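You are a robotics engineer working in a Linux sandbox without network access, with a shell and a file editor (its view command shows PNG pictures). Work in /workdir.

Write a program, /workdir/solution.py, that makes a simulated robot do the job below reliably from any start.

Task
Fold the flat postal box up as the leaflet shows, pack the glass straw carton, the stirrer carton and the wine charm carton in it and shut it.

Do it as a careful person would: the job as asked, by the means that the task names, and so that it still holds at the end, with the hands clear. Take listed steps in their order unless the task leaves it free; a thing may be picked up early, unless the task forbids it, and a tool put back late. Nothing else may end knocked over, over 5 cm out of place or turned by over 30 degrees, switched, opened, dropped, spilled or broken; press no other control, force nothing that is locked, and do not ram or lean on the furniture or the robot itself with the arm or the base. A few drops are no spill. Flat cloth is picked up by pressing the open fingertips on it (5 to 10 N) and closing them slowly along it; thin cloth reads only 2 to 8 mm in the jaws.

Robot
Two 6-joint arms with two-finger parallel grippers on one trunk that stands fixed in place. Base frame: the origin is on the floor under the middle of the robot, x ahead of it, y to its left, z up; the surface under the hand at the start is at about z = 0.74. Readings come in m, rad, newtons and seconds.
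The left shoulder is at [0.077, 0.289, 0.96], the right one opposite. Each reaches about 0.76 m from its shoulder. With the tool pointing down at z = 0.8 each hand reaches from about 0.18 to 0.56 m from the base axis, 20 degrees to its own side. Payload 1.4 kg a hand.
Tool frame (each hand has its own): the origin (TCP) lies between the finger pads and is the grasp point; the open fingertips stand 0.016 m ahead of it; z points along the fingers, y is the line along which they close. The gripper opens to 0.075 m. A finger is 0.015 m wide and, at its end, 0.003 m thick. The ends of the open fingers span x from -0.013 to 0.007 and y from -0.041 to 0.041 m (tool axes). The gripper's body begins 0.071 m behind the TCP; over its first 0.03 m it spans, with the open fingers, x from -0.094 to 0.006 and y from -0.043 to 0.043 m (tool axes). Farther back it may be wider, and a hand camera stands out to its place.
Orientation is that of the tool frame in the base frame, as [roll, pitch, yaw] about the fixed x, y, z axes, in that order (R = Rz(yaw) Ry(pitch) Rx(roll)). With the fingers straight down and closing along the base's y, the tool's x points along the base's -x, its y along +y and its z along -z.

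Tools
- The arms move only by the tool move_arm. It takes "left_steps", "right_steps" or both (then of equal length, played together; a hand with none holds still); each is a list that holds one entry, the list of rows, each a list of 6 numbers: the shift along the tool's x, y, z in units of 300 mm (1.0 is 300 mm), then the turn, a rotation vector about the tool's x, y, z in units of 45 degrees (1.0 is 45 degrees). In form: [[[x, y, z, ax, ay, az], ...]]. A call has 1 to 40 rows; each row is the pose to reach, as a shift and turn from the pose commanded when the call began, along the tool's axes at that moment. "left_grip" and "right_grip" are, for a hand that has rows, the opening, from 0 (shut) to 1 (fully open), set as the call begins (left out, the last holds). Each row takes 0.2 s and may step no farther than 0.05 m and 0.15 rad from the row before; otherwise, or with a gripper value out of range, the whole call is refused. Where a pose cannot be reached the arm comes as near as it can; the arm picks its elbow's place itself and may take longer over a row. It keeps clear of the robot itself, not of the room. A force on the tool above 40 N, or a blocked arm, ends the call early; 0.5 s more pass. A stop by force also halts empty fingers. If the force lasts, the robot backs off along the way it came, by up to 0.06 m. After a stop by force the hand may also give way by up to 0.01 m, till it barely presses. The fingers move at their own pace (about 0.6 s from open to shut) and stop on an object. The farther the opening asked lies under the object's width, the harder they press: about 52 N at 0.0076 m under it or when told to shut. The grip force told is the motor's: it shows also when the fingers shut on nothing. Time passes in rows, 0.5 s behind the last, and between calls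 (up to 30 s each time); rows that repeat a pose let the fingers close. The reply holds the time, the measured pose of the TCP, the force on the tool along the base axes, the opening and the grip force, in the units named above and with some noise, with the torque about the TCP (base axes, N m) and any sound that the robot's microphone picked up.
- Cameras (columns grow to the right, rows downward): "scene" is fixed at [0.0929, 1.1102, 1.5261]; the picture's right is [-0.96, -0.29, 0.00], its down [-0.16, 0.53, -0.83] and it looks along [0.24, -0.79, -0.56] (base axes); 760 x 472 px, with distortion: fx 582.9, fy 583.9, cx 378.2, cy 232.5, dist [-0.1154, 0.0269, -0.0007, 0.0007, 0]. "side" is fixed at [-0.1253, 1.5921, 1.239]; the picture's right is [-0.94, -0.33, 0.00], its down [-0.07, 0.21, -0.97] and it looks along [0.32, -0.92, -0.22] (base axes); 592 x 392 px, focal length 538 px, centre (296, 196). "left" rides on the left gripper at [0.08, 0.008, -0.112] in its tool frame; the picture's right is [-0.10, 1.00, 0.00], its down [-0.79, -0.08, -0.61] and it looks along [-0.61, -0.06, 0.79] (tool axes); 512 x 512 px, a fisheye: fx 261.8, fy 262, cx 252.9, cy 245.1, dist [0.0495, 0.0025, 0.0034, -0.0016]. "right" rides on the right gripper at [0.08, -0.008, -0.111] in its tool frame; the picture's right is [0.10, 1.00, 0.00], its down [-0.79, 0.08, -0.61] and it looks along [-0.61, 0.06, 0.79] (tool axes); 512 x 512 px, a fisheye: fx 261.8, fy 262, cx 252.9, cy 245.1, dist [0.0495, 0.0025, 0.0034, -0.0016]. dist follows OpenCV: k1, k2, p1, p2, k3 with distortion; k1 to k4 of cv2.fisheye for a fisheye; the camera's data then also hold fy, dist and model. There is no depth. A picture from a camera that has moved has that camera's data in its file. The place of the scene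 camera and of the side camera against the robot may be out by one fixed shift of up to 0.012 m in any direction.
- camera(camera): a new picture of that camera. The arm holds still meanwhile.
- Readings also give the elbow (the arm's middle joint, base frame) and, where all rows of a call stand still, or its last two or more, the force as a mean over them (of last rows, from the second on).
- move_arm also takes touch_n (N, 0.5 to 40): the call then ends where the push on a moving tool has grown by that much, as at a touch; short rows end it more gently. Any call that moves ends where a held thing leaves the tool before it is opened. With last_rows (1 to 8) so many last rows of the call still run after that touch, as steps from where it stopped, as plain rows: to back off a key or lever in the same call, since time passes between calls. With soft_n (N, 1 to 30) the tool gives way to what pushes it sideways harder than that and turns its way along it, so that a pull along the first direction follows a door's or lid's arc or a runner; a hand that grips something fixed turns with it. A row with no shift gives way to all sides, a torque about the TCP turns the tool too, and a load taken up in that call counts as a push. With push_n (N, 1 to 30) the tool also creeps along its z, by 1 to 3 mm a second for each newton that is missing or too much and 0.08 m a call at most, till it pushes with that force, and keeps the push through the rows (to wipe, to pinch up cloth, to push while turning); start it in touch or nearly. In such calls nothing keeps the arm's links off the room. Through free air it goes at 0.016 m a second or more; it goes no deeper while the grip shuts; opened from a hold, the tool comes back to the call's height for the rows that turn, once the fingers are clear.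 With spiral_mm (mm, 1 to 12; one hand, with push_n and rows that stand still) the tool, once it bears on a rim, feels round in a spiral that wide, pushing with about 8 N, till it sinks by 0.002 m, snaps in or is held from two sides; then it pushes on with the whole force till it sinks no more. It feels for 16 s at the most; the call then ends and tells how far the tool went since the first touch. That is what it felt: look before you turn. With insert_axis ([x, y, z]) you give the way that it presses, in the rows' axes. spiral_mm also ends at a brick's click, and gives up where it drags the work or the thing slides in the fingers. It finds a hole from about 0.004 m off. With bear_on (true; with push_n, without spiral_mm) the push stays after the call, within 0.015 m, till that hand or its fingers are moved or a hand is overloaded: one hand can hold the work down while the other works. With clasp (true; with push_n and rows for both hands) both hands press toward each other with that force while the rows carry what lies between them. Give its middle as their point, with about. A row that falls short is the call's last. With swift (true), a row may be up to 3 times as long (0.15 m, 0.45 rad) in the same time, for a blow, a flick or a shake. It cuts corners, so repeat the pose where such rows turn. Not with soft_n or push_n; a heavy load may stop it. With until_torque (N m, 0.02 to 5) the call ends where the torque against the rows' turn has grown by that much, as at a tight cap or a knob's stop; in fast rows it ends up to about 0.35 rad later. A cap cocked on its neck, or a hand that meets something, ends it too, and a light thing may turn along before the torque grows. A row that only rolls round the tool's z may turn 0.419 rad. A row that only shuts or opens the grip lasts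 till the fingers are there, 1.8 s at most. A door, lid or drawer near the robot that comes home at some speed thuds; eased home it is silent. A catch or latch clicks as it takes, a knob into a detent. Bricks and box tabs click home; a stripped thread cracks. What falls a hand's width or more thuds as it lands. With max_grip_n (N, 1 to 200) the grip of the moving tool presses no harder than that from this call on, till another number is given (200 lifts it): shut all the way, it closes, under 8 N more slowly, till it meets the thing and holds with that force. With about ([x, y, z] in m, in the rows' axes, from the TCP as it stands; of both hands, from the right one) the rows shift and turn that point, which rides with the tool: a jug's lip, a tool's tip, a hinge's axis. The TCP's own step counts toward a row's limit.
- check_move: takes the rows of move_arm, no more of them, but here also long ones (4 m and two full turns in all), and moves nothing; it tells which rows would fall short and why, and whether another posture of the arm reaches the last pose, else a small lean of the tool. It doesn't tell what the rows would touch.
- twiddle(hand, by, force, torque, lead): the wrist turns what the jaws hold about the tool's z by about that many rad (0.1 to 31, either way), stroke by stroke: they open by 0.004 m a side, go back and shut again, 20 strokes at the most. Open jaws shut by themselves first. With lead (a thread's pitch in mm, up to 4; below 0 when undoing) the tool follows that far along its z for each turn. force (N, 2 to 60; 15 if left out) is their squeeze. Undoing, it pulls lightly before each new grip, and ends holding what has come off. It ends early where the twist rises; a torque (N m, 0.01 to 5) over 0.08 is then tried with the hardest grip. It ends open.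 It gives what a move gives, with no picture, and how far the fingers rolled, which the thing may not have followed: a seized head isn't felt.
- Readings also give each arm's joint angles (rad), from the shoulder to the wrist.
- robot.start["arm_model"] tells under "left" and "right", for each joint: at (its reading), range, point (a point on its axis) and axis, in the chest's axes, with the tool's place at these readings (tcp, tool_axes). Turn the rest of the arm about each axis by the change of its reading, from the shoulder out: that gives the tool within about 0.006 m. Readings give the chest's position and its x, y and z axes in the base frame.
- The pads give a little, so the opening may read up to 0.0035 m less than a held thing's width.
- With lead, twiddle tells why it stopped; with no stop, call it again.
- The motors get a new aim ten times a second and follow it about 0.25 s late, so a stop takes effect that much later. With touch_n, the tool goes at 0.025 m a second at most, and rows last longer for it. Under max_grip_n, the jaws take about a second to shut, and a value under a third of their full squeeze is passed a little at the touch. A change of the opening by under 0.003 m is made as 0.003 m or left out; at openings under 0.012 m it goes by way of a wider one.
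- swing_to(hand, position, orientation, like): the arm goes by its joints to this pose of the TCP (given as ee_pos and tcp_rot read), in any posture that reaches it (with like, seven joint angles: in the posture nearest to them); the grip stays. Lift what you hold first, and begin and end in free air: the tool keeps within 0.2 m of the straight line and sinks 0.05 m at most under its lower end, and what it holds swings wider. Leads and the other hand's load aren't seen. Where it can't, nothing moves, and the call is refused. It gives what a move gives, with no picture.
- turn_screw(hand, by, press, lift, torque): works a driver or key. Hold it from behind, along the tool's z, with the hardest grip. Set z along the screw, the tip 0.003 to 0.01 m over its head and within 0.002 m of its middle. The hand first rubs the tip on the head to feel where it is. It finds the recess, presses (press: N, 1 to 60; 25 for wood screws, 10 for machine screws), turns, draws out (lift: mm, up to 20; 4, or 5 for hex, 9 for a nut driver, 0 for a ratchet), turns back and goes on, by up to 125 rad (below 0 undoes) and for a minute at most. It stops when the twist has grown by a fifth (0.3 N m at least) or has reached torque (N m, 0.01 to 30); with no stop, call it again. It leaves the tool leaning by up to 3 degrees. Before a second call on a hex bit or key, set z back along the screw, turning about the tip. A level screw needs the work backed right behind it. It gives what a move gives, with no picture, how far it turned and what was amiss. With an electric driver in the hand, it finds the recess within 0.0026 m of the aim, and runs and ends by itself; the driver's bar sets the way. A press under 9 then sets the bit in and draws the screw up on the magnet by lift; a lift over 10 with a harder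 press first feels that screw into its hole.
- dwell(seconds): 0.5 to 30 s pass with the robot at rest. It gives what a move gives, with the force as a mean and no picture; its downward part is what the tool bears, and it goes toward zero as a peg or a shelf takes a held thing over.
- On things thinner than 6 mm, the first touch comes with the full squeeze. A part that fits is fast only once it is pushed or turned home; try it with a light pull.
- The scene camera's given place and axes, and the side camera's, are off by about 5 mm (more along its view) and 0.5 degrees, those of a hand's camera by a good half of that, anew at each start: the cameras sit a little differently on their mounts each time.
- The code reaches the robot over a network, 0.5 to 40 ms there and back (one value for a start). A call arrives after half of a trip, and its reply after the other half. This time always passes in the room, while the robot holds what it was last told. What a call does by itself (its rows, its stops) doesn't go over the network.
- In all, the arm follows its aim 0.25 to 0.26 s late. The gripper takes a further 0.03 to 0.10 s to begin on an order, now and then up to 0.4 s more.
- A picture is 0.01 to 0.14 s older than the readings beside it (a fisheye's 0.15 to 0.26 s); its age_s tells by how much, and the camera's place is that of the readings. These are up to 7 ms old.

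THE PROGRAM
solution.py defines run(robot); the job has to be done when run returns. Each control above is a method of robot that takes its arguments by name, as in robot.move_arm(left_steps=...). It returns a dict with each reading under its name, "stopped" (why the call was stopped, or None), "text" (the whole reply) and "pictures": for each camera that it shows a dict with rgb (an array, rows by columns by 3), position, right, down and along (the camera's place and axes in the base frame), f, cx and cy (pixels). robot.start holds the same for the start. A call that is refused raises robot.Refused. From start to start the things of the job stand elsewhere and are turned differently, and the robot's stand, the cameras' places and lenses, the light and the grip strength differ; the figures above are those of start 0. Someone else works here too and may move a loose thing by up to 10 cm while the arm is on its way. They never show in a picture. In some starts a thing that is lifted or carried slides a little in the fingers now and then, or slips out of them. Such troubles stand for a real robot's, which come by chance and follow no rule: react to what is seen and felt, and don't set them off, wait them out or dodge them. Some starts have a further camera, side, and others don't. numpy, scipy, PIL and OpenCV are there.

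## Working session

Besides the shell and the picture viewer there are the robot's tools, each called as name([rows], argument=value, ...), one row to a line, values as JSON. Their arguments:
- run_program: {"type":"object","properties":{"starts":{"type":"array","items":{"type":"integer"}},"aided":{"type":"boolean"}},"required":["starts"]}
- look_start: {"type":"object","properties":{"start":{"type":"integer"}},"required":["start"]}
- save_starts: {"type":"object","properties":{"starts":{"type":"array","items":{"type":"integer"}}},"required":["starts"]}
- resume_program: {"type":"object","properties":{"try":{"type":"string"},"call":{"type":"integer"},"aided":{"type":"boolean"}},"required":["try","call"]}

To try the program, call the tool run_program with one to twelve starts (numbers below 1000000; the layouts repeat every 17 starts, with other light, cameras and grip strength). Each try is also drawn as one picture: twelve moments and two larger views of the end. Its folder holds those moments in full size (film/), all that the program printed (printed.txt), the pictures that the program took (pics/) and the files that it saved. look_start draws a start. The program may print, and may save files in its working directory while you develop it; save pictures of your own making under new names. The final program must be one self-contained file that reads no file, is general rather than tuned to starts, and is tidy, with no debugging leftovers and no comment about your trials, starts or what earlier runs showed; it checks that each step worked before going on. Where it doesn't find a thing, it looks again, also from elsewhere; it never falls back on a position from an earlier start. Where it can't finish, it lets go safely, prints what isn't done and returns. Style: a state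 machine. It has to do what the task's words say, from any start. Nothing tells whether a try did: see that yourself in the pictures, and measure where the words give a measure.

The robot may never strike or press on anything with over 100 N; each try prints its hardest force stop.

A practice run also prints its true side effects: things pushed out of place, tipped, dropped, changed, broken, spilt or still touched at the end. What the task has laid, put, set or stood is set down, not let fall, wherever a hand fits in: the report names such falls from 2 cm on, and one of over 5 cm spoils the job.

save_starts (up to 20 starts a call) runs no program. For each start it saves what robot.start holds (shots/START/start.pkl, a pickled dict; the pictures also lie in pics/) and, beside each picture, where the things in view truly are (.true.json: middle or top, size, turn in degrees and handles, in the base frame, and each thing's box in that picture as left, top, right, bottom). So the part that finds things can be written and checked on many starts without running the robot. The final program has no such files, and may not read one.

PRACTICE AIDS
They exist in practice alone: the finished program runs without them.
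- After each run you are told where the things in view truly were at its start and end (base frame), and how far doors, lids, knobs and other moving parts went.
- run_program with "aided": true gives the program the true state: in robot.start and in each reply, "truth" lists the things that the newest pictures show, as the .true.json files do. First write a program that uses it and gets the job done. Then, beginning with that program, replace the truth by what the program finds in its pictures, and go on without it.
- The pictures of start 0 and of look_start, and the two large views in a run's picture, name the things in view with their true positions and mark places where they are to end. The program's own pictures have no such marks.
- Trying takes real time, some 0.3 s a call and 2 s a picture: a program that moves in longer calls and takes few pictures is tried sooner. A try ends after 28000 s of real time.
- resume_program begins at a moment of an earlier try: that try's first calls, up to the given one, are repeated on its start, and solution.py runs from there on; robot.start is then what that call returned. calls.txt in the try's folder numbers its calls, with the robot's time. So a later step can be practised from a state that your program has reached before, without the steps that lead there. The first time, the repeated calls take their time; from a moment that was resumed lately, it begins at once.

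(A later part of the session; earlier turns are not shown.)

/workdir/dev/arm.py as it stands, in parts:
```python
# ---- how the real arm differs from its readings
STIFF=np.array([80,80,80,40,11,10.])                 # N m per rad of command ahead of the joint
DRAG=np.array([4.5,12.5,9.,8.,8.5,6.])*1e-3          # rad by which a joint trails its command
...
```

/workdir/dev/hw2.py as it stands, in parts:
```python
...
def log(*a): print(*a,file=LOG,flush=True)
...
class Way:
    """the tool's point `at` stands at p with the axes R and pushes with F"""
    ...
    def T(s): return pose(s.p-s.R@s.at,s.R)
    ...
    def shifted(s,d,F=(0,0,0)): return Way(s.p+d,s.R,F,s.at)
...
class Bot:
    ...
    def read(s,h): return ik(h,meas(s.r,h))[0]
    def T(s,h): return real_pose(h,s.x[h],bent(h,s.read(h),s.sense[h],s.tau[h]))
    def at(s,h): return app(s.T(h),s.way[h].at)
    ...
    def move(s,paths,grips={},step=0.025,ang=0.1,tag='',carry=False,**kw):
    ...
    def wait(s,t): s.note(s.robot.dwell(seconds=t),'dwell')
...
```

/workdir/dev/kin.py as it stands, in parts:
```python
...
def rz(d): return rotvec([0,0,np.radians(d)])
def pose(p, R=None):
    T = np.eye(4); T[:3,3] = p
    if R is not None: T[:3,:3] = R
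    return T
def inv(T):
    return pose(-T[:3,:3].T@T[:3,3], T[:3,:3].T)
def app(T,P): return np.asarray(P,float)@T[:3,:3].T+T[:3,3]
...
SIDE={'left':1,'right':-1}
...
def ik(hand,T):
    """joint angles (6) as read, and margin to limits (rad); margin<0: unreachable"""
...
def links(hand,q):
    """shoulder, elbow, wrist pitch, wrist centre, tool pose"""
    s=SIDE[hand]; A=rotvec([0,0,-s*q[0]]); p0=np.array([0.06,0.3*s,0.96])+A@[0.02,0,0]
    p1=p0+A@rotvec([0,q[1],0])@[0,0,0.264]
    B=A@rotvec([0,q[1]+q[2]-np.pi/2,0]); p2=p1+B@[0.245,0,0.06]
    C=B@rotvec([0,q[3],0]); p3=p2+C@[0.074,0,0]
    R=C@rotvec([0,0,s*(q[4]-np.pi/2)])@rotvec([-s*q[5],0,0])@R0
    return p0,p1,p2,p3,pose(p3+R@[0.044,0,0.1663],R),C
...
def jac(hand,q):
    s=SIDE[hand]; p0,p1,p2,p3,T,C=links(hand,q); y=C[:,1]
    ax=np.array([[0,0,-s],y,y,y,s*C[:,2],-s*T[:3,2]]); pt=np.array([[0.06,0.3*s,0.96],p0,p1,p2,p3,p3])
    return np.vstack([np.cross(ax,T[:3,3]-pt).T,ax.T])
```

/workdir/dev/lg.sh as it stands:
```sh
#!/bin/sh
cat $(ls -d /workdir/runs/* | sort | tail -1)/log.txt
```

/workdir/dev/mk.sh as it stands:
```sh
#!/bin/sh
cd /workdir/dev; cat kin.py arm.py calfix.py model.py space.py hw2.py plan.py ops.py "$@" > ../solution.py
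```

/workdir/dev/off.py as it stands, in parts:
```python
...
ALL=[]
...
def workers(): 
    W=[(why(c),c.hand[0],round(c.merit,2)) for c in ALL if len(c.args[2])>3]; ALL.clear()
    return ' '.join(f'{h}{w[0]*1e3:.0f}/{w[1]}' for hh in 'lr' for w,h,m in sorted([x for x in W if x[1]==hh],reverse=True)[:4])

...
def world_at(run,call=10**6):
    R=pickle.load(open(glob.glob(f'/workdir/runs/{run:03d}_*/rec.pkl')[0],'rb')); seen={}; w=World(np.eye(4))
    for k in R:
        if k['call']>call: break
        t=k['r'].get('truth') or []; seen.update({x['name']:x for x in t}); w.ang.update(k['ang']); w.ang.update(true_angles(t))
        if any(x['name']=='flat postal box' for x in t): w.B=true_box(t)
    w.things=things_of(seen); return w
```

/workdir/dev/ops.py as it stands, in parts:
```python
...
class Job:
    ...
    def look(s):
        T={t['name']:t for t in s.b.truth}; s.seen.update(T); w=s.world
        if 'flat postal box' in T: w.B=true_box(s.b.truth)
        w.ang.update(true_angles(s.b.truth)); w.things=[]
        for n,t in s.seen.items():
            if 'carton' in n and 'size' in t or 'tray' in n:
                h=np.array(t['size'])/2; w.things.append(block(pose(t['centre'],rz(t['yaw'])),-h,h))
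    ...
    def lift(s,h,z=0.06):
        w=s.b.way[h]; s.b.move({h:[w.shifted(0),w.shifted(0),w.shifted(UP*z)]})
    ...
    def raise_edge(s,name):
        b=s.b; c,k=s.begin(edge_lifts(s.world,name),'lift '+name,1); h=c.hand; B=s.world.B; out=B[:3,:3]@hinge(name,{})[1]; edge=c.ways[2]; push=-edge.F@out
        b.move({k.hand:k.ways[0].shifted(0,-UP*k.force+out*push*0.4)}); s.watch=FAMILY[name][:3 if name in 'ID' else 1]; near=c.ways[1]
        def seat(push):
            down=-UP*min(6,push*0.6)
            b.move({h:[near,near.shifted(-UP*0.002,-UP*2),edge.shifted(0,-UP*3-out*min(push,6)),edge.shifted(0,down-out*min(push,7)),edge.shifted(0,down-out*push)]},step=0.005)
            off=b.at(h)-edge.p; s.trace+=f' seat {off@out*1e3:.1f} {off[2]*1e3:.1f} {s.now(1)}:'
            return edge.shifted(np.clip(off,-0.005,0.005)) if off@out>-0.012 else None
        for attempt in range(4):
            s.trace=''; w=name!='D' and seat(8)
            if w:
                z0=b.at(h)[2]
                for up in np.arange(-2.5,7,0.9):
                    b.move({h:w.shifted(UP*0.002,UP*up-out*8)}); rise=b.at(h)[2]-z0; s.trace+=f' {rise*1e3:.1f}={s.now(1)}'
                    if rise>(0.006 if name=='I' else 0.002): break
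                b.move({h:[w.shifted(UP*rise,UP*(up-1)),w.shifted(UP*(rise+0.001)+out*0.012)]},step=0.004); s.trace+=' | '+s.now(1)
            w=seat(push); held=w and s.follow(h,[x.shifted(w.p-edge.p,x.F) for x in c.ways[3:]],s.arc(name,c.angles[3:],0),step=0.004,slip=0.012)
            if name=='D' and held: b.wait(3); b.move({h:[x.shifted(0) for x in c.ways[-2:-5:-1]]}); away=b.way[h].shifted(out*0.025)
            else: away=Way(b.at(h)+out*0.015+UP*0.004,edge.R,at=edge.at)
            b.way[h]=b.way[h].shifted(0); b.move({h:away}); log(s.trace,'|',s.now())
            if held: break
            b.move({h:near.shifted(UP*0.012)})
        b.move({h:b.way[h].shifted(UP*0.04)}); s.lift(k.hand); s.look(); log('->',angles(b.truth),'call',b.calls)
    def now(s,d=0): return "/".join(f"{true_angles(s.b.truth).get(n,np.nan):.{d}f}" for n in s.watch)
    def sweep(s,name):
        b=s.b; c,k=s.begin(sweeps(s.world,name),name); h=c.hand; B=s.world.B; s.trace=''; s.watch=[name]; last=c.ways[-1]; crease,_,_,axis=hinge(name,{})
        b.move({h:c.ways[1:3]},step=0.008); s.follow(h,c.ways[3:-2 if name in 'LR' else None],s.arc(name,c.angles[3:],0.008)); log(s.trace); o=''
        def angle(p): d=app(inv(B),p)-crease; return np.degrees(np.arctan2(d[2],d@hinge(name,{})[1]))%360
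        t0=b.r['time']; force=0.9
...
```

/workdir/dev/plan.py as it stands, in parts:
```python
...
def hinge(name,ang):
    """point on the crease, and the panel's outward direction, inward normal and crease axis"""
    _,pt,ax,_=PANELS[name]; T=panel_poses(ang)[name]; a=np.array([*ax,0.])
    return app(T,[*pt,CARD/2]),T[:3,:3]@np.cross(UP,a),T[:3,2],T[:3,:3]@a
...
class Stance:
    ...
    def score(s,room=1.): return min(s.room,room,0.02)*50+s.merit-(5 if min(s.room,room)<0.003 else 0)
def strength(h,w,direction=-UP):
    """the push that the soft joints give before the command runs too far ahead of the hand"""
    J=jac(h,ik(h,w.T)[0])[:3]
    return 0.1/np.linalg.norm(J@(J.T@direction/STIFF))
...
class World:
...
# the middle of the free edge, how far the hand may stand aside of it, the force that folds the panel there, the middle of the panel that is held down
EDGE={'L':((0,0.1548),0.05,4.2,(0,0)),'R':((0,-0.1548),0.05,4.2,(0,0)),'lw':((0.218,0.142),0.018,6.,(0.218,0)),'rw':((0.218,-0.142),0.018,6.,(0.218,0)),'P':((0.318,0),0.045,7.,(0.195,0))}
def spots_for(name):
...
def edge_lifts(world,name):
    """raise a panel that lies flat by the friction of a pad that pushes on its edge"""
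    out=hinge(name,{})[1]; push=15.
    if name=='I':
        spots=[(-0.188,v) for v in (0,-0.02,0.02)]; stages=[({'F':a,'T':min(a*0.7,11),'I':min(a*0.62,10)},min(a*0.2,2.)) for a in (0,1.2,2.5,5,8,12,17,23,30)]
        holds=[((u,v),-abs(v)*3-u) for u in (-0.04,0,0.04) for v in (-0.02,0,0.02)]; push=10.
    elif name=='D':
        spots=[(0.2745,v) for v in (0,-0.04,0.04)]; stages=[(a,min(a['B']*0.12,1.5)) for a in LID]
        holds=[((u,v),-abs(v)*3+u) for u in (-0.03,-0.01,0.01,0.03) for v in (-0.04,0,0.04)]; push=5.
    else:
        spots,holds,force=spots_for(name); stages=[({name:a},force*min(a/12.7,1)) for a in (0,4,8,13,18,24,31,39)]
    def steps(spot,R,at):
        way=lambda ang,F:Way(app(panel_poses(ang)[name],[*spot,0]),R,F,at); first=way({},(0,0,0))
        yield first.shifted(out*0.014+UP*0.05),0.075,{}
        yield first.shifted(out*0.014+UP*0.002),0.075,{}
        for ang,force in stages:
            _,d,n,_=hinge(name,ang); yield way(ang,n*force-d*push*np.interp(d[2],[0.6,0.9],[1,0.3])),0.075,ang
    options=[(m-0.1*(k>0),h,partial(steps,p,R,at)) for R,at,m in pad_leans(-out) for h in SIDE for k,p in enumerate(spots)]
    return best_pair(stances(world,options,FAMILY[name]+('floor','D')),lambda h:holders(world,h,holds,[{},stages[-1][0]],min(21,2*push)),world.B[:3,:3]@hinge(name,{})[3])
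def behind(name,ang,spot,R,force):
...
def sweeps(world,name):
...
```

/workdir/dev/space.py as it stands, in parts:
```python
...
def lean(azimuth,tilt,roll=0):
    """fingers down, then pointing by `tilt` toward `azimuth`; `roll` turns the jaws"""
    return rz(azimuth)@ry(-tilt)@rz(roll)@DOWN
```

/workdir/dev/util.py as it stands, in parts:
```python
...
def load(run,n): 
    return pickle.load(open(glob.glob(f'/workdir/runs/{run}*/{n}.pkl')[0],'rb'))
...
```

View /workdir/start0/pics/000_scene.png

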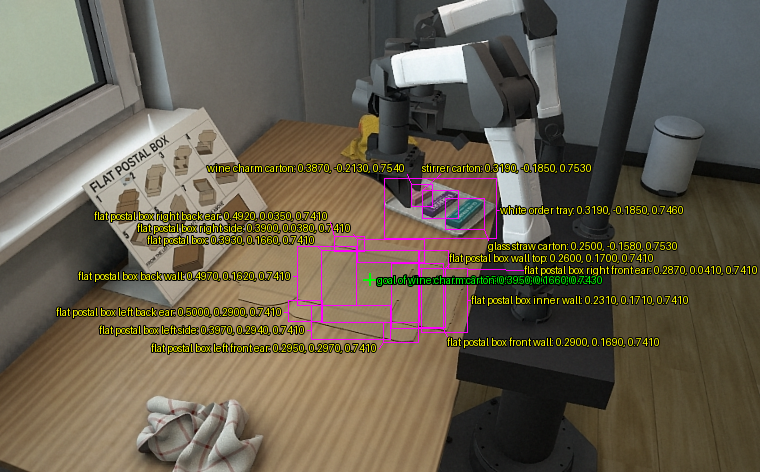

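```bash
cd /workdir/dev; cat off.py t3.py t6.py t7.py t9.py show.py; ls /workdir/runs | tail -20; cat /workdir/runs/041_start0/solution.py | tail -22
```

```text
from util import *
NOLOG=1
for f in ('arm','calfix','space','hw2','plan','view'): exec(open(f'/workdir/dev/{f}.py').read())
_old=Stance.__init__
ALL=[]
def _new(s,world,h,steps,merit=0.,touch=()):
    steps=list(steps); _old(s,world,h,steps,merit,touch); s.args=(world,h,steps,touch); ALL.append(s)
Stance.__init__=_new
def why(s):
    world,h,steps,touch=s.args; o=[]
    for i,(way,opening,ang) in enumerate(steps):
        w=way.within(world.B); q,m=ik(h,w.T); mm=np.minimum(q-LIM[:,0],LIM[:,1]-q)
        o.append((m*0.1,f'ik{i}:J{mm.argmin()+1 if mm.min()<=m+1e-9 else "reach"}')); P=balls(h,q,opening)
        for n,bl in zip(PANELS,world.panels(ang)):
            g=gaps(P,[bl]); g[:FINGERS]+=0.008 if n not in touch else 1; o.append((g.min(),f'{n}{i}:b{g.argmin()}'))
        o+=[(gaps(P,SLAB).min()-0.015,f'slab{i}'),(gaps(P,world.things).min(),f'thing{i}'),((P[:,2]-RADII)[FINGERS:].min()-TABLE,f'table{i}')]
    v,n=min(o); return v,n
def workers(): 
    W=[(why(c),c.hand[0],round(c.merit,2)) for c in ALL if len(c.args[2])>3]; ALL.clear()
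    return ' '.join(f'{h}{w[0]*1e3:.0f}/{w[1]}' for hh in 'lr' for w,h,m in sorted([x for x in W if x[1]==hh],reverse=True)[:4])

def things_of(T):
    out=[]
    for n,t in T.items():
        if 'carton' in n and 'size' in t or 'tray' in n:
            h=np.array(t['size'])/2; out.append(block(pose(t['centre'],rz(t['yaw'])),-h,h))
    return out

import glob
def world_at(run,call=10**6):
    R=pickle.load(open(glob.glob(f'/workdir/runs/{run:03d}_*/rec.pkl')[0],'rb')); seen={}; w=World(np.eye(4))
    for k in R:
        if k['call']>call: break
        t=k['r'].get('truth') or []; seen.update({x['name']:x for x in t}); w.ang.update(k['ang']); w.ang.update(true_angles(t))
        if any(x['name']=='flat postal box' for x in t): w.B=true_box(t)
    w.things=things_of(seen); return w
from off import *
import sys
R=pickle.load(open(glob.glob(f'/workdir/runs/{int(sys.argv[1]):03d}_*/rec.pkl')[0],'rb'))
a,b=int(sys.argv[2]),int(sys.argv[3])
for k in R:
    if a<=k['call']<=b:
        A=true_angles(k['r'].get('truth')); print(k['call'],k['tag'],f"{k['r']['time']:.1f}",' '.join(f'{n}={A.get(n,np.nan):.1f}' for n in sys.argv[4:]))
from off import *
import sys,time
w0=world_at(44,326); w0.ang.update(rf=90,lw=100,rw=100)
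for x,y,a in eval(sys.argv[1]):
    o=f'{x} {y} {a}:'; t=time.time()
    w=World(pose([x,y,TABLE],rz(a)),w0.ang,w0.things)
    p,s=edge_lifts(w,'D'); o+=f' | lid {p[0].hand[0] if p else "-"} {s:.1f} F{p[1].force if p else 0:.0f} {workers()}'
    w.ang.update(B=48,D=12)
    p,s=lid_shuts(w); o+=f' | shut {p[0].hand[0] if p else "-"} {s:.1f} {workers() if s<0 else ""}'; ALL.clear()
    print(o,f'{time.time()-t:.0f}s',flush=True)
from off import *
import sys
run,a,b_,h,name=int(sys.argv[1]),int(sys.argv[2]),int(sys.argv[3]),sys.argv[4],sys.argv[5]
R=pickle.load(open(sorted(glob.glob(f'/workdir/runs/{run:03d}_*/rec.pkl'))[0],'rb')); B=world_at(run,a).B
_,out,_,ax=hinge(name,{}); out=B[:3,:3]@out; ax=B[:3,:3]@ax; M=np.array([out,ax,UP]); c=app(B,hinge(name,{})[0]); c[2]=TABLE
x=np.array(CAL['0',h]); f=lambda v,k=1:' '.join(f'{k*i:5.1f}' for i in v)
for k in R:
    if a<=k['call']<=b_:
        r=k['r']; q=ik(h,meas(r,h))[0]; T=real_pose(h,x,bent(h,q,k['sense'][h],k['tau'][h])); w=Way(**k['way'][h]); A=true_angles(r['truth'])
        tau=STIFF*(ik(h,k['cmd'][h])[0]-q); Jp=jac(h,q)[:3]+np.cross(jac(h,q)[3:].T,T[:3,:3]@w.at).T; wt=1/(STIFF*DRAG)
        F=np.linalg.lstsq(Jp.T*wt[:,None],tau*wt,rcond=None)[0]
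        print(k['call'],'aim',f((M@(w.p-c))[[0,2]],1e3),'at',f(M@(app(T,w.at)-c),1e3),'Fw',f((M@w.F)[[0,2]]),'Fm',f(M@F),'rd',f(-M@r[h+'_contact_force']),'tilt',f([np.degrees(np.arcsin(-T[:3,2]@out))]),f'{A.get(name,np.nan):.1f}')
from off import *
rows=[]
for run in (32,34,36,37,44,45,46,47):
    R=pickle.load(open(glob.glob(f'/workdir/runs/{run:03d}_*/rec.pkl')[0],'rb')); last={}
    for k in R:
        r=k['r']
        for h in SIDE:
            w=Way(**k['way'][h]); T=meas(r,h); q=ik(h,T)[0]; dq=ik(h,k['cmd'][h])[0]-q
            if np.linalg.norm(w.F)<5 or np.abs(w.M).sum()>0 or (run in(44,45) and h=='left') or np.abs(dq-last.get(h,0)).max()<0.004: continue
            last[h]=dq; J=jac(h,q); Jp=J[:3]+np.cross(J[3:].T,T[:3,:3]@w.at).T
            if np.abs(dq).max()>0.04: rows.append((dq,Jp,k['sense'][h],h,w.F,r[h+'_contact_force']))
print(len(rows))
from scipy.optimize import least_squares
def res(p,out=False):
    K=np.r_[80,p[0],p[1],p[2],p[3],p[4]]; o=[];Fs=[]
    for dq,Jp,s,h,F,rd in rows:
        A=Jp.T/K[:,None]/DRAG[:,None]; f=np.linalg.lstsq(A,dq/DRAG,rcond=None)[0]; o.append(A@f-dq/DRAG); Fs.append(f)
    return (np.array(o),np.array(Fs)) if out else np.concatenate(o)
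for p0 in ([80,80,40,11,10],[80,80,10,10,10],[80,80,20,10,10]):
    o,Fs=res(p0,True); rd=-np.array([r[5] for r in rows]); print(p0,np.sqrt((o**2).mean(0)).round(2),'read vs model rms',(Fs-rd).std(0),'slope',(Fs*rd).sum(0)/(Fs*Fs).sum(0))
s=least_squares(res,[80,80,20,10,10],loss='soft_l1'); print(s.x); o,Fs=res(s.x,True); print(np.sqrt((o**2).mean(0)).round(2),'slope',(Fs*rd).sum(0)/(Fs*Fs).sum(0))
import sys,glob,pickle,cv2,numpy as np
# show.py run name[:x0,y0,x1,y1] ... -> v/a.png
run=sorted(glob.glob('/workdir/runs/*'))[-1] if sys.argv[1]=='-' else glob.glob(f'/workdir/runs/{int(sys.argv[1]):03d}_*')[0]
H=int(sys.argv[2]); cols=int(sys.argv[3]); ims=[]
for a in sys.argv[4:]:
    n,_,c=a.partition(':')
    if n.startswith('film'):
        im=cv2.imread(sorted(glob.glob(f'{run}/film/*'))[int(n[4:])])
    else: d=pickle.load(open(f'{run}/{n}.pkl','rb')); im=(d['p'] if 'p' in d else d if 'rgb' in d else list(d['pictures'].values())[0])['rgb'][...,::-1]
    if c: x0,y0,x1,y1=map(int,c.split(',')); im=im[y0:y1,x0:x1]
    im=cv2.resize(np.ascontiguousarray(im),(int(im.shape[1]*H/im.shape[0]),H),interpolation=cv2.INTER_CUBIC)
    cv2.putText(im,n,(4,16),0,0.55,(0,255,255),2); ims.append(im)
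rows=[np.hstack(ims[i:i+cols]) for i in range(0,len(ims),cols)]; W=max(r.shape[1] for r in rows)
cv2.imwrite('/workdir/v/a.png',np.vstack([np.pad(r,((0,0),(0,W-r.shape[1]),(0,0))) for r in rows]))
033_start0
034_start0
035_start0
036_start0
037_start0
038_start0
039_start0
040_start0
041_start0
042_start0
043_start1
043_start2
043_start3
043_start4
043_start5
043_start6
044_start0
045_start0
046_start0
047_start0
        for w in c.ways[1:-n]: b.move({h:w},step=0.008); report(b,B,' ',(h,))
        log('call',b.calls)
        s.follow(h,c.ways[-n:],[d[3]/0.075 for d in DIE],[B[:3,0] if d[6] else None for d in DIE],B,0.005)
        log('call',b.calls)
        return c,k
START='0'; RESUME=(37,250)
def experiment(b):
    j=Job(b); j.look(); w=j.world; B=w.B; h='right'; k='left'
    c=b.way[h]; R=c.R; sg=np.sign(R[:,1]@B[:3,0]); outer=TIP-[0,sg*0.02,0]
    p=app(B,[-0.0766-0.0015,0,0.003])
    b.move({h:Way(p,R,-UP*5,outer)},step=0.005); report(b,B,'down',(h,))
    j.lift(k,0.015); report(b,B,'lifted',(h,))
    for o in (0.030,0.02,0.012):
        b.move({h:Way(p,R,-UP*5,TIP-[0,sg*max(o,0.01)/2,0])},{h:o/0.075},step=0.005); report(b,B,'close',(h,)); log(b.r['text'][-200:] if 'click' in b.r['text'] else '',b.r[h+'_grasp_force'])
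    j.look(); c=top_presses(w,k,j.arm_balls(h)); log(c.room,c.ways[0].R[:,2]@B[:3,:3],app(inv(B),c.ways[0].p)); t=c.ways[0]
    j.travel(k,t.shifted(UP*0.025)); b.move({k:[t.shifted(UP*0.008),t.shifted(UP*0.003),t.shifted(0,-UP*3)]}); log('call',b.calls)
    for f in (8,14,20,26):
        b.move({k:t.shifted(0,-UP*f)}); report(b,B,'press',SIDE); log('CLICK' if 'click' in b.r['text'] else '',b.r[h+'_grasp_force'])
    b.let_go(h,0.); report(b,B,'clamp',SIDE); log('CLICK' if 'click' in b.r['text'] else '',b.r[h+'_grasp_force'])
    b.pic('scene','a')
    b.let_go(h,0.6); report(b,B,'open',(h,)); j.lift(k,0.02); report(b,B,'up',(h,)); j.park(k); b.let_go(h,1.); j.lift(h,0.08); report(b,B,'up',(h,))
    b.pic('scene','b')
```

```bash
cd /workdir/dev; sed -i 's/STIFF=np.array(\[80,80,80,40,11,10.\])/STIFF=np.array([80,80,80,11,10.5,10.])/' arm.py; grep STIFF arm.py; cat > t10.py <<'EOF'
from off import *
import sys,time
w0=world_at(44,333); w0.ang.update(rf=90); print(w0.ang)
for x,y,a in eval(sys.argv[1]):
    o=f'{x} {y} {a}:'; t=time.time()
    for n in sys.argv[2:]:
        w=World(pose([x,y,TABLE],rz(a)),w0.ang,w0.things)
        p,s=edge_lifts(w,n); o+=f' | {n} lift {p[0].hand[0] if p else "-"} {s:.1f} F{p[1].force if p else 0:.0f} {workers() if s<0 else ""}'; ALL.clear()
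        w.ang[n]=18
        p,s=sweeps(w,n); o+=f' sweep {p[0].hand[0] if p else "-"} {s:.1f} {workers() if s<0 else ""}'; ALL.clear()
    print(o,f'{time.time()-t:.0f}s',flush=True)
EOF
python3 t10.py "[(0.52,0.14,160),(0.48,0.14,160)]" lw rw
```

```text
STIFF=np.array([80,80,80,11,10.5,10.])                 # N m per rad of command ahead of the joint
{'F': 89.5, 'T': 80.6, 'rf': 90, 'I': 98.6, 'R': 88.8, 'lf': 89.6, 'B': -0.0, 'L': 88.9, 'rb': 76.4, 'lb': 78.8, 'D': -0.0, 'lw': 0.4, 'rw': 0.2, 'P': 103.0}
0.52 0.14 160: | lw lift r -0.8 F21 l33/slab1 l32/lb2:b30 l32/slab1 l29/lb2:b30 r33/slab1 r32/P2:b15 r32/slab1 r29/slab0 sweep r 1.6  | rw lift l -5.5 F12 l61/P2:b41 l60/P2:b21 l54/rb2:b28 l47/P4:b13 r-147/ik0:Jreach r-149/ik0:Jreach r-152/ik0:Jreach r-156/ik0:Jreach sweep l 2.1  17s
0.48 0.14 160: | lw lift r -5.5 F21 l18/lb2:b30 l16/lb3:b28 l15/slab1 l14/lb2:b28 r18/lb2:b30 r18/slab1 r18/L2:b41 r16/slab1 sweep r 0.7  | rw lift l -5.3 F12 l47/P4:b13 l46/rb2:b28 l45/slab9 l45/slab9 r-139/ik0:Jreach r-142/ik0:Jreach r-146/ik0:Jreach r-146/ik0:Jreach sweep l 2.1  14s
```

```bash
cd /workdir/dev; cat > t11.py <<'EOF'
from off import *
import sys,time
w=world_at(44,333); w.ang.update(rf=90)
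for n in ('lw','rw'):
    (c,k),s=edge_lifts(w,n); B=w.B
    print(n,s,c.hand,c.score(),c.room,'holder',k.score(),k.room,k.spare,k.force,k.merit,app(inv(B),k.ways[0].p),k.ways[0].R[:,2])
    h=k.hand
    for tilt in (0,10,18,35):
        p=k.ways[0].p; x,y=p[:2]-[0.06,0.3*SIDE[h]]; rad=np.degrees(np.arctan2(y,x))
        print(tilt,[round(strength(h,Way(p,lean(rad+t,tilt,r)))) for t,r in ((0,0),(0,90),(90,0),(90,-90),(180,180))])
    for w_ in c.ways[2:]:
        q=ik(c.hand,w_.T)[0]; dq=jac(c.hand,q).T@np.r_[w_.F,np.cross(w_.R@w_.at,w_.F)]/STIFF; print(w_.F.round(1),dq.round(2),(links(c.hand,q+dq)[4]-w_.T)[:3,3].round(3))
EOF
python3 t11.py
```

```text
lw -0.7417317829290007 right 0.5 0.02154336284615326 holder -0.16173178292900015 0.003265364341419996 0.00780211044258779 21 -0.32499999999999996 [0.236 0.    0.001] [ 0.5459 -0.1762 -0.8192]
0 [97, 58, 58, 97, 97]
10 [62, 39, 59, 86, 62]
18 [41, 30, 61, 70, 42]
35 [24, 24, 63, 42, 25]
[ 5.2 14.1  0. ] [ 0.01 -0.04 -0.06 -0.3  -0.08  0.06] [0.041 0.079 0.048]
[ 5.2 14.2  0.8] [ 0.01 -0.04 -0.06 -0.3  -0.09  0.06] [0.041 0.08  0.051]
[ 5.3 14.4  1.7] [ 0.01 -0.05 -0.06 -0.3  -0.1   0.06] [0.04  0.082 0.055]
[ 5.5 15.   2.5] [ 0.01 -0.05 -0.07 -0.31 -0.11  0.06] [0.04  0.084 0.06 ]
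[ 5.6 15.1  1.1] [ 0.01 -0.04 -0.06 -0.32 -0.1   0.06] [0.042 0.084 0.055]
[ 5.6 15.2 -0.6] [ 0.01 -0.04 -0.06 -0.33 -0.08  0.06] [0.043 0.082 0.048]
[ 5.5 15.  -2.6] [ 0.01 -0.02 -0.05 -0.33 -0.07  0.06] [0.043 0.08  0.039]
[ 5.  13.7 -4.1] [ 0.01 -0.01 -0.04 -0.32 -0.05  0.05] [0.041 0.072 0.026]
rw -5.496170274320855 left 1.0 0.04541649519742997 holder -6.214417875706985 0.000688798977717002 -0.004946248994560403 11.929492841775236 -1.2488578245928348 [0.218 0.02  0.001] [ 0.257   0.5128 -0.8192]
0 [28, 21, 21, 28, 28]
10 [22, 17, 22, 27, 30]
18 [18, 15, 22, 26, 28]
35 [13, 12, 22, 23, 22]
[ -5.2 -14.1   0. ] [ 0.05  0.02  0.03  0.13 -0.24  0.07] [-0.047 -0.057  0.006]
[ -5.2 -14.2   0.8] [ 0.05  0.01  0.03  0.14 -0.24  0.07] [-0.047 -0.057  0.008]
[ -5.3 -14.4   1.7] [ 0.05  0.01  0.03  0.14 -0.24  0.07] [-0.047 -0.058  0.009]
[ -5.5 -15.    2.5] [ 0.05  0.01  0.03  0.15 -0.25  0.07] [-0.048 -0.059  0.01 ]
[ -5.6 -15.1   1.1] [ 0.05  0.01  0.03  0.14 -0.26  0.07] [-0.049 -0.06   0.009]
[ -5.6 -15.2  -0.6] [ 0.05  0.02  0.03  0.14 -0.27  0.07] [-0.05  -0.061  0.007]
[ -5.5 -15.   -2.6] [ 0.05  0.02  0.04  0.13 -0.27  0.07] [-0.05  -0.062  0.005]
[ -5.  -13.7  -4.1] [ 0.05  0.03  0.04  0.11 -0.26  0.06] [-0.046 -0.057  0.002]
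```

```bash
cd /workdir/dev; python3 - <<'EOF'
s=open('plan.py').read()
s=s.replace("out=hinge(name,{})[1]; push=15.","out=hinge(name,{})[1]; push=10.")
s=s.replace("min(21,2*push))","max(10,1.4*push))")
s=s.replace("0.05,4.2,","0.05,3.8,").replace("0.018,6.,","0.018,4.5,").replace("0.045,7.,","0.045,5.5,")
open('plan.py','w').write(s)
EOF
python3 t11.py | grep -v '^\[' | grep holder; cat > e1.py <<'EOF'
START='0'; RESUME=(44,333); SHOW=('T','B','D','lw','rw','P')
def experiment(b):
    j=Job(b); j.look(); w=j.world; w.ang['rf']=90
    for n in ('lw','rw'):
        j.raise_edge(n)
        if w.ang[n]<6: return
        j.sweep(n)
EOF
./mk.sh e1.py
```

```text
lw 0.9920628066314273 right 0.5 0.02154336284615326 holder 0.765 0.031740347476354416 0.014541256132628608 14.0 -0.235 [ 0.218 -0.02   0.001] [-0.1369 -0.557  -0.8192]
rw 0.409012319698231 left 0.9 0.04552447433067437 holder -0.49098768030176865 0.003944442706273182 0.014248256763132999 11.877531290692007 -0.6882098156154277 [0.2   0.02  0.001] [ 0.2733  0.5043 -0.8192]
```

resume_program(try="044_start0", call=333, aided=true)

```text
start 0: the program ran to its end; ended at 713 s after 38 calls; force stops 0; side effects: postal box left dust is still touched; picture: runs/048_start0/film.png
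truly, at the start (base frame, m): flat postal box middle [0.393, 0.166, 0.741], turned -92.0 degrees; glass straw carton middle [0.25, -0.158, 0.753], turned 71.0 degrees; flat postal box inside top [0.395, 0.166, 0.743], turned -92.0 degrees; stirrer carton middle [0.319, -0.185, 0.753], turned 68.0 degrees; wine charm carton middle [0.387, -0.213, 0.754], turned 65.0 degrees; white order tray middle [0.319, -0.185, 0.746], turned 68.0 degrees; flat postal box front wall middle [0.29, 0.169, 0.741], turned to -0.0 degrees (shut 90.0, open 0.0); flat postal box wall top middle [0.26, 0.17, 0.741], turned to -0.0 degrees (shut 90.0, open 0.0); flat postal box right front ear middle [0.287, 0.041, 0.741], turned to -0.0 degrees (shut 90.0, open 0.0); flat postal box inner wall middle [0.231, 0.171, 0.741], turned to 0.0 degrees (shut 90.0, open 0.0); flat postal box right side middle [0.39, 0.038, 0.741], turned to 0.0 degrees (shut 90.0, open 0.0); flat postal box left front ear middle [0.295, 0.297, 0.741], turned to -0.0 degrees (shut 90.0, open 0.0); flat postal box back wall middle [0.497, 0.162, 0.741], turned to -0.0 degrees (shut 90.0, open 0.0); flat postal box left side middle [0.397, 0.294, 0.741], turned to 0.0 degrees (shut 90.0, open 0.0); flat postal box right back ear middle [0.492, 0.035, 0.741], turned to 0.0 degrees (shut 90.0, open 0.0); flat postal box left back ear middle [0.5, 0.29, 0.741], turned to 0.0 degrees (shut 90.0, open 0.0)
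truly, at the end (base frame, m): flat postal box middle [0.521, 0.141, 0.742], turned 70.0 degrees; glass straw carton middle [0.25, -0.158, 0.753], turned 71.0 degrees; flat postal box inside top [0.519, 0.142, 0.743], turned 70.0 degrees; stirrer carton middle [0.319, -0.185, 0.753], turned 68.0 degrees; wine charm carton middle [0.387, -0.213, 0.754], turned 65.0 degrees; flat postal box left lid wing middle [0.289, 0.102, 0.746], turned to 11.5 degrees (shut 90.0, open 0.0); flat postal box lid middle [0.332, 0.211, 0.741], turned to 0.0 degrees (shut 90.0, open 0.0); flat postal box lid flap middle [0.27, 0.234, 0.763], turned to 102.9 degrees (shut 90.0, open 0.0); flat postal box right lid wing middle [0.369, 0.322, 0.742], turned to 0.3 degrees (shut 90.0, open 0.0); flat postal box back wall middle [0.424, 0.177, 0.741], turned to -0.0 degrees (shut 90.0, open 0.0); flat postal box left back ear middle [0.422, 0.1, 0.769], turned to 78.8 degrees (shut 90.0, open 0.0); flat postal box right back ear middle [0.471, 0.238, 0.769], turned to 76.4 degrees (shut 90.0, open 0.0); flat postal box left side middle [0.486, 0.046, 0.768], turned to 88.9 degrees (shut 90.0, open 0.0); flat postal box right side middle [0.556, 0.237, 0.768], turned to 88.8 degrees (shut 90.0, open 0.0); flat postal box left front ear middle [0.565, 0.048, 0.769], turned to 89.6 degrees (shut 90.0, open 0.0); flat postal box inner wall middle [0.586, 0.117, 0.77], turned to 98.6 degrees (shut 90.0, open 0.0)
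truly, parts that move: flat postal box front wall turns from 90 (shut) to 0 (open) degrees: -0 at the start, -0 to 89.5 on the way, 89.5 at the end; flat postal box wall top turns from 90 (shut) to 0 (open) degrees: -0 at the start, -0 to 80.6 on the way, 80.5 at the end; flat postal box right front ear turns from 90 (shut) to 0 (open) degrees: -0 at the start, -0 to -0 on the way, -0 at the end; flat postal box inner wall turns from 90 (shut) to 0 (open) degrees: 0 at the start, 0 to 98.6 on the way, 98.6 at the end; flat postal box right side turns from 90 (shut) to 0 (open) degrees: 0 at the start, 0 to 88.8 on the way, 88.8 at the end; flat postal box left front ear turns from 90 (shut) to 0 (open) degrees: -0 at the start, -0 to 89.6 on the way, 89.6 at the end; flat postal box back wall turns from 90 (shut) to 0 (open) degrees: -0 at the start, -0 to -0 on the way, -0 at the end; flat postal box left side turns from 90 (shut) to 0 (open) degrees: 0 at the start, 0 to 88.9 on the way, 88.9 at the end
```

```bash
cd /workdir/dev; ./lg.sh
```

```text
lift lw right score 1.0 rooms 22 32 15 F 14 z [ 0.342  -0.0655 -0.9374] hold [ 0.218 -0.02   0.001]
(sync right 0.8s)
(sync left 0.7s)
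 seat 0.3 1.4 0.2: 0.6=0.3 0.4=0.3 0.1=0.3 0.5=0.5 0.5=0.8 0.7=1.0 2.8=3.8 | 0.8 seat 0.3 1.8 0.7: 2(-3,-0;0) 6(-2,-1;2) 15(2,-0;3) 16(-2,-1;2) 23(-1,-1;3) 30(-0,-1;4) 11(41,-38;4) | 11
HALT  stopped in row 1 (right hand): the arm was blocked (hand on something outside); the commanded pose is now the measured one
calls 371
```

```bash
cd /workdir/dev; python3 - <<'EOF'
s=open('plan.py').read()
s=s.replace("for a in (0,4,8,13,18,24,31,39)]","for a in (0,4,8,13,18,23,28)]")
open('plan.py','w').write(s)
s=open('ops.py').read()
old=s[s.index("            if name=='D' and held:"):s.index("        b.move({h:b.way[h].shifted(UP*0.04)}); s.lift(k.hand); s.look()")]
new='''            if held:
                b.wait(2); last=b.way[h]; s.trace+=' held '+s.now()
                if name=='D': b.move({h:[x.shifted(0) for x in c.ways[-2:-5:-1]]}); away=b.way[h].shifted(out*0.025)
                else: away=Way(b.at(h)+out*0.015+UP*0.004,edge.R,at=edge.at)
                b.way[h]=b.way[h].shifted(0); b.move({h:away}); log(s.trace,'|',s.now()); break
            here=Way(b.at(h),edge.R,at=edge.at); b.way[h]=here; b.move({h:[here,here.shifted(UP*0.04),near.shifted(UP*0.04)]}); log(s.trace,'slip',s.now()); s.look()
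            if s.world.ang[name]>7: break
'''
s=s.replace(old,new)
open('ops.py','w').write(s)
EOF
./mk.sh e1.py
```

```text
(no output)
```

resume_program(try="044_start0", call=333, aided=true)

```text
start 0: the program ran to its end; ended at 843 s after 122 calls; force stops 0; side effects: none; picture: runs/049_start0/film.png
truly, at the start (base frame, m): flat postal box middle [0.393, 0.166, 0.741], turned -92.0 degrees; glass straw carton middle [0.25, -0.158, 0.753], turned 71.0 degrees; flat postal box inside top [0.395, 0.166, 0.743], turned -92.0 degrees; stirrer carton middle [0.319, -0.185, 0.753], turned 68.0 degrees; wine charm carton middle [0.387, -0.213, 0.754], turned 65.0 degrees; white order tray middle [0.319, -0.185, 0.746], turned 68.0 degrees; flat postal box front wall middle [0.29, 0.169, 0.741], turned to -0.0 degrees (shut 90.0, open 0.0); flat postal box wall top middle [0.26, 0.17, 0.741], turned to -0.0 degrees (shut 90.0, open 0.0); flat postal box right front ear middle [0.287, 0.041, 0.741], turned to -0.0 degrees (shut 90.0, open 0.0); flat postal box inner wall middle [0.231, 0.171, 0.741], turned to 0.0 degrees (shut 90.0, open 0.0); flat postal box right side middle [0.39, 0.038, 0.741], turned to 0.0 degrees (shut 90.0, open 0.0); flat postal box left front ear middle [0.295, 0.297, 0.741], turned to -0.0 degrees (shut 90.0, open 0.0); flat postal box back wall middle [0.497, 0.162, 0.741], turned to -0.0 degrees (shut 90.0, open 0.0); flat postal box left side middle [0.397, 0.294, 0.741], turned to 0.0 degrees (shut 90.0, open 0.0); flat postal box right back ear middle [0.492, 0.035, 0.741], turned to 0.0 degrees (shut 90.0, open 0.0); flat postal box left back ear middle [0.5, 0.29, 0.741], turned to 0.0 degrees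 (shut 90.0, open 0.0)
truly, at the end (base frame, m): flat postal box middle [0.512, 0.144, 0.742], turned 68.0 degrees; glass straw carton middle [0.25, -0.158, 0.753], turned 71.0 degrees; flat postal box inside top [0.511, 0.145, 0.743], turned 68.0 degrees; stirrer carton middle [0.319, -0.185, 0.753], turned 68.0 degrees; wine charm carton middle [0.387, -0.213, 0.754], turned 65.0 degrees; flat postal box lid flap middle [0.264, 0.243, 0.763], turned to 103.0 degrees (shut 90.0, open 0.0); flat postal box lid middle [0.325, 0.218, 0.741], turned to 0.0 degrees (shut 90.0, open 0.0); flat postal box right lid wing middle [0.357, 0.306, 0.761], turned to 100.5 degrees (shut 90.0, open 0.0); flat postal box left lid wing middle [0.279, 0.111, 0.746], turned to 12.4 degrees (shut 90.0, open 0.0); flat postal box back wall middle [0.416, 0.182, 0.742], turned to -0.1 degrees (shut 90.0, open 0.0); flat postal box left back ear middle [0.412, 0.105, 0.769], turned to 78.6 degrees (shut 90.0, open 0.0); flat postal box right back ear middle [0.465, 0.242, 0.769], turned to 76.2 degrees (shut 90.0, open 0.0); flat postal box left side middle [0.475, 0.049, 0.768], turned to 88.8 degrees (shut 90.0, open 0.0); flat postal box right side middle [0.55, 0.239, 0.768], turned to 88.8 degrees (shut 90.0, open 0.0); flat postal box inner wall middle [0.577, 0.118, 0.77], turned to 98.8 degrees (shut 90.0, open 0.0); flat postal box left front ear middle [0.554, 0.049, 0.769], turned to 89.6 degrees (shut 90.0, open 0.0)
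truly, parts that move: flat postal box front wall turns from 90 (shut) to 0 (open) degrees: -0 at the start, -0 to 89.5 on the way, 89.5 at the end; flat postal box wall top turns from 90 (shut) to 0 (open) degrees: -0 at the start, -0 to 80.6 on the way, 80.3 at the end; flat postal box right front ear turns from 90 (shut) to 0 (open) degrees: -0 at the start, -0 to -0 on the way, -0 at the end; flat postal box inner wall turns from 90 (shut) to 0 (open) degrees: 0 at the start, 0 to 98.8 on the way, 98.8 at the end; flat postal box right side turns from 90 (shut) to 0 (open) degrees: 0 at the start, 0 to 88.8 on the way, 88.8 at the end; flat postal box left front ear turns from 90 (shut) to 0 (open) degrees: -0 at the start, -0 to 89.6 on the way, 89.6 at the end; flat postal box back wall turns from 90 (shut) to 0 (open) degrees: -0 at the start, -0.1 to -0 on the way, -0.1 at the end; flat postal box left side turns from 90 (shut) to 0 (open) degrees: 0 at the start, 0 to 88.9 on the way, 88.8 at the end
```

```bash
cd /workdir/dev; ./lg.sh
```

```text
lift lw right score 1.0 rooms 22 32 15 F 14 z [ 0.342  -0.0655 -0.9374] hold [ 0.218 -0.02   0.001]
(sync right 0.7s)
(sync left 0.7s)
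 seat 0.3 1.4 0.3: 0.6=0.3 0.4=0.3 0.4=0.3 0.1=0.4 0.4=0.6 1.1=1.2 2.6=4.1 | 1.1 seat 0.1 1.6 1.1: 1(-3,0;0) 6(-2,-0;2) 13(0,-0;3) 15(-2,-0;3) 20(-2,-1;5) 29(1,-0;6) held 29 | 11
-> T=80 lw=11 P=103 call 361
lw right score 1.6 rooms 26 28 37 F 16 z [ 0.3346 -0.5795 -0.7431] hold [ 0.158 -0.02   0.001]
 13(-2,4;0) 15(-4,3;1) .16(-3,2;5) 17(-9,0;7) .13(50,-10;13) .13(25,-4;-22) .13(23,-3;-25) .13(20,-0;-25) 13(19,10;-25) .13(26,6;-25) .13(21,0;-25) .13(21,0;-25) .13(21,0;-25) 12(14,8;-25) .12(16,8;-25) .12(16,8;-25) .12(16,8;-25) .12(16,8;-25) 12(7,13;-25) .12(7,12;-25) .12(7,13;-25) .12(7,13;-25) .12(8,13;-25) 12(1,20;-25) 12(-11,14;-25) .12(-4,13;-18) 12(-10,4;-15) .12(-2,5;-8) 12(-3,-6;-7) 12(-1,-11;-5) 12(5,-11;-5) .12(3,-10;-8) 12(2,-8;-10)

-> T=80 lw=12 P=103 call 403
lift rw left score 0.4 rooms 45 4 15 F 12 z [ 0.      0.0698 -0.9976] hold [0.2   0.02  0.001]
 seat -1.2 -0.8 0.2: 0.1=0.1 0.3=0.1 0.1=0.1 0.4=0.2 0.3=0.2 0.8=0.7 0.8=0.9 2.6=3.5 | 1.1 seat -1.0 -0.9 1.0: 2(-2,-1;0) 8(0,-0;1) 14(0,-0;1) 18(-0,-1;1) 22(-1,-1;1) 27(-1,-1;1) held 27 | 10
-> T=80 lw=12 rw=10 P=103 call 429
rw left score 2.1 rooms 32 26 39 F 16 z [ 0.      0.5299 -0.848 ] hold [0.218 0.045 0.001]
 14(1,4;0) 20(-2,3;-1) 27(-7,3;1) .30(-4,3;6) 44(-5,4;8) .50(0,5;12) 90(14,-3;11) .78(8,-5;1) .73(5,-4;-4) 77(-1,-3;-8) 90(-2,-1;-7) 104(-3,0;-5) 121(-1,1;-3) 134(-0,1;-3) 146(-1,1;-2) 159(0,1;-2) 170(0,1;-2)

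-> lw=12 rw=100 P=103 call 455
calls 455
```

```bash
cd /workdir/dev; python3 t7.py 49 369 379 right lw; python3 t7.py 49 436 446 left rw; python3 - <<'EOF'
from off import *
R=pickle.load(open('/workdir/runs/049_start0/rec.pkl','rb')); B=world_at(49,370).B
for k in R:
    if k['call']==374: print(B[:3,:3].T@k['way']['right']['R'],k['way']['right']['at'],app(inv(B),k['way']['right']['p']))
EOF
```

```text
369 aim  35.1  21.5 at  43.4 206.0  19.4 Fw  -5.1   2.2 Fm  -8.1  -0.1  -0.8 rd  -7.0   1.2   0.7 tilt  34.0 14.9
370 aim  31.6  23.0 at  42.1 206.2  20.1 Fw  -5.1   2.2 Fm -10.2   0.2  -3.9 rd -13.0  -0.7  -1.1 tilt  33.7 15.6
371 aim  24.0  29.9 at  39.7 207.0  22.9 Fw  -4.1   2.4 Fm  -8.0  -0.1  -0.2 rd -10.4  -0.5   1.1 tilt  32.5 16.6
372 aim  19.9  34.5 at  -7.3 199.4  59.4 Fw  -4.1   2.4 Fm  -0.1   0.2   2.8 rd   4.8   1.1   4.1 tilt  40.5 12.6
373 aim  48.6  13.6 at  14.1 198.9  46.0 Fw  -4.1   2.4 Fm   0.9  -0.0   1.5 rd   2.0  -1.3   1.2 tilt  42.6 12.6
374 aim  52.7  12.8 at  16.0 199.2  44.5 Fw  -4.1   2.4 Fm   4.5  -0.3   5.8 rd   3.7   0.3   4.2 tilt  42.5 12.6
375 aim  54.3  14.3 at  20.5 199.4  43.9 Fw  -4.1   2.4 Fm   4.9  -0.1   5.5 rd   4.2   0.4   3.4 tilt  42.3 12.6
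376 aim  50.3  26.4 at  17.0 198.9  56.0 Fw  -3.7   2.6 Fm   2.5   0.2   2.1 rd  -0.4   0.7   3.3 tilt  42.3 12.6
377 aim  46.1  20.5 at   8.8 199.3  56.1 Fw  -3.7   2.6 Fm  -2.3   0.0  -2.4 rd  -1.9   1.8  -3.6 tilt  42.8 12.6
378 aim  43.8  17.2 at   9.9 199.9  48.6 Fw  -3.7   2.6 Fm  -3.3  -0.1  -3.0 rd  -4.7  -2.5  -2.5 tilt  42.1 12.6
379 aim  43.7  17.0 at   9.9 200.0  48.7 Fw  -3.7   2.6 Fm  -3.4  -0.1  -3.1 rd  -2.4  -0.5  -1.3 tilt  42.1 12.6
436 aim  42.5  15.1 at  45.7 -205.9  17.2 Fw  -5.8   1.4 Fm  -7.7   0.4   0.7 rd  -7.9   0.7   0.0 tilt  31.3 13.6
437 aim  37.8  20.6 at  43.8 -205.7  22.2 Fw  -5.1   2.2 Fm  -8.0   0.6   0.2 rd -10.8  -1.1   1.8 tilt  31.2 20.1
438 aim  30.3  27.5 at  41.3 -205.7  27.0 Fw  -4.1   2.4 Fm  -7.6   1.3   0.5 rd -14.0  -2.8   3.4 tilt  29.9 26.7
439 aim  25.7  29.8 at  39.9 -205.7  29.4 Fw  -4.1   2.4 Fm  -8.6   1.6  -0.8 rd -14.4  -2.8   2.7 tilt  29.5 30.1
440 aim  15.9  35.5 at  33.5 -205.7  37.6 Fw  -3.7   2.6 Fm  -9.4   1.9  -2.2 rd -11.6  -0.2  -0.3 tilt  28.8 43.5
441 aim  13.2  37.4 at  29.8 -205.7  41.4 Fw  -3.7   2.6 Fm  -9.2   2.0  -2.4 rd -14.6  -3.3  -0.8 tilt  28.8 50.5
442 aim   1.7  30.8 at   0.9 -212.8  36.2 Fw  -4.2   1.7 Fm  -5.0   0.6   0.3 rd  -6.6  -2.5   0.2 tilt  31.8 89.5
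443 aim  11.9  29.2 at   6.1 -214.6  32.6 Fw  -4.2   1.7 Fm  -2.1  -0.3   2.8 rd   1.4   1.9   0.2 tilt  32.8 77.9
444 aim  18.4  30.1 at   9.6 -215.6  32.2 Fw  -4.2   1.7 Fm  -1.1  -0.3   4.1 rd   3.5   4.2  -0.7 tilt  33.3 72.8
445 aim  14.6  36.2 at   7.8 -216.1  33.5 Fw  -4.5   0.6 Fm  -3.6  -0.0   1.6 rd  -4.0  -0.5   1.8 tilt  33.7 77.1
446 aim   7.2  38.0 at   3.1 -220.7  34.4 Fw  -4.5  -0.5 Fm  -3.9   0.7   0.9 rd  -7.9  -3.7   4.3 tilt  32.9 89.6
[[-0.8753  0.3479  0.3358]
 [ 0.0997  0.8094 -0.5788]
 [-0.4731 -0.4731 -0.7431]] [-0.0071 -0.0033  0.0124] [0.2036 0.1503 0.0128]
```

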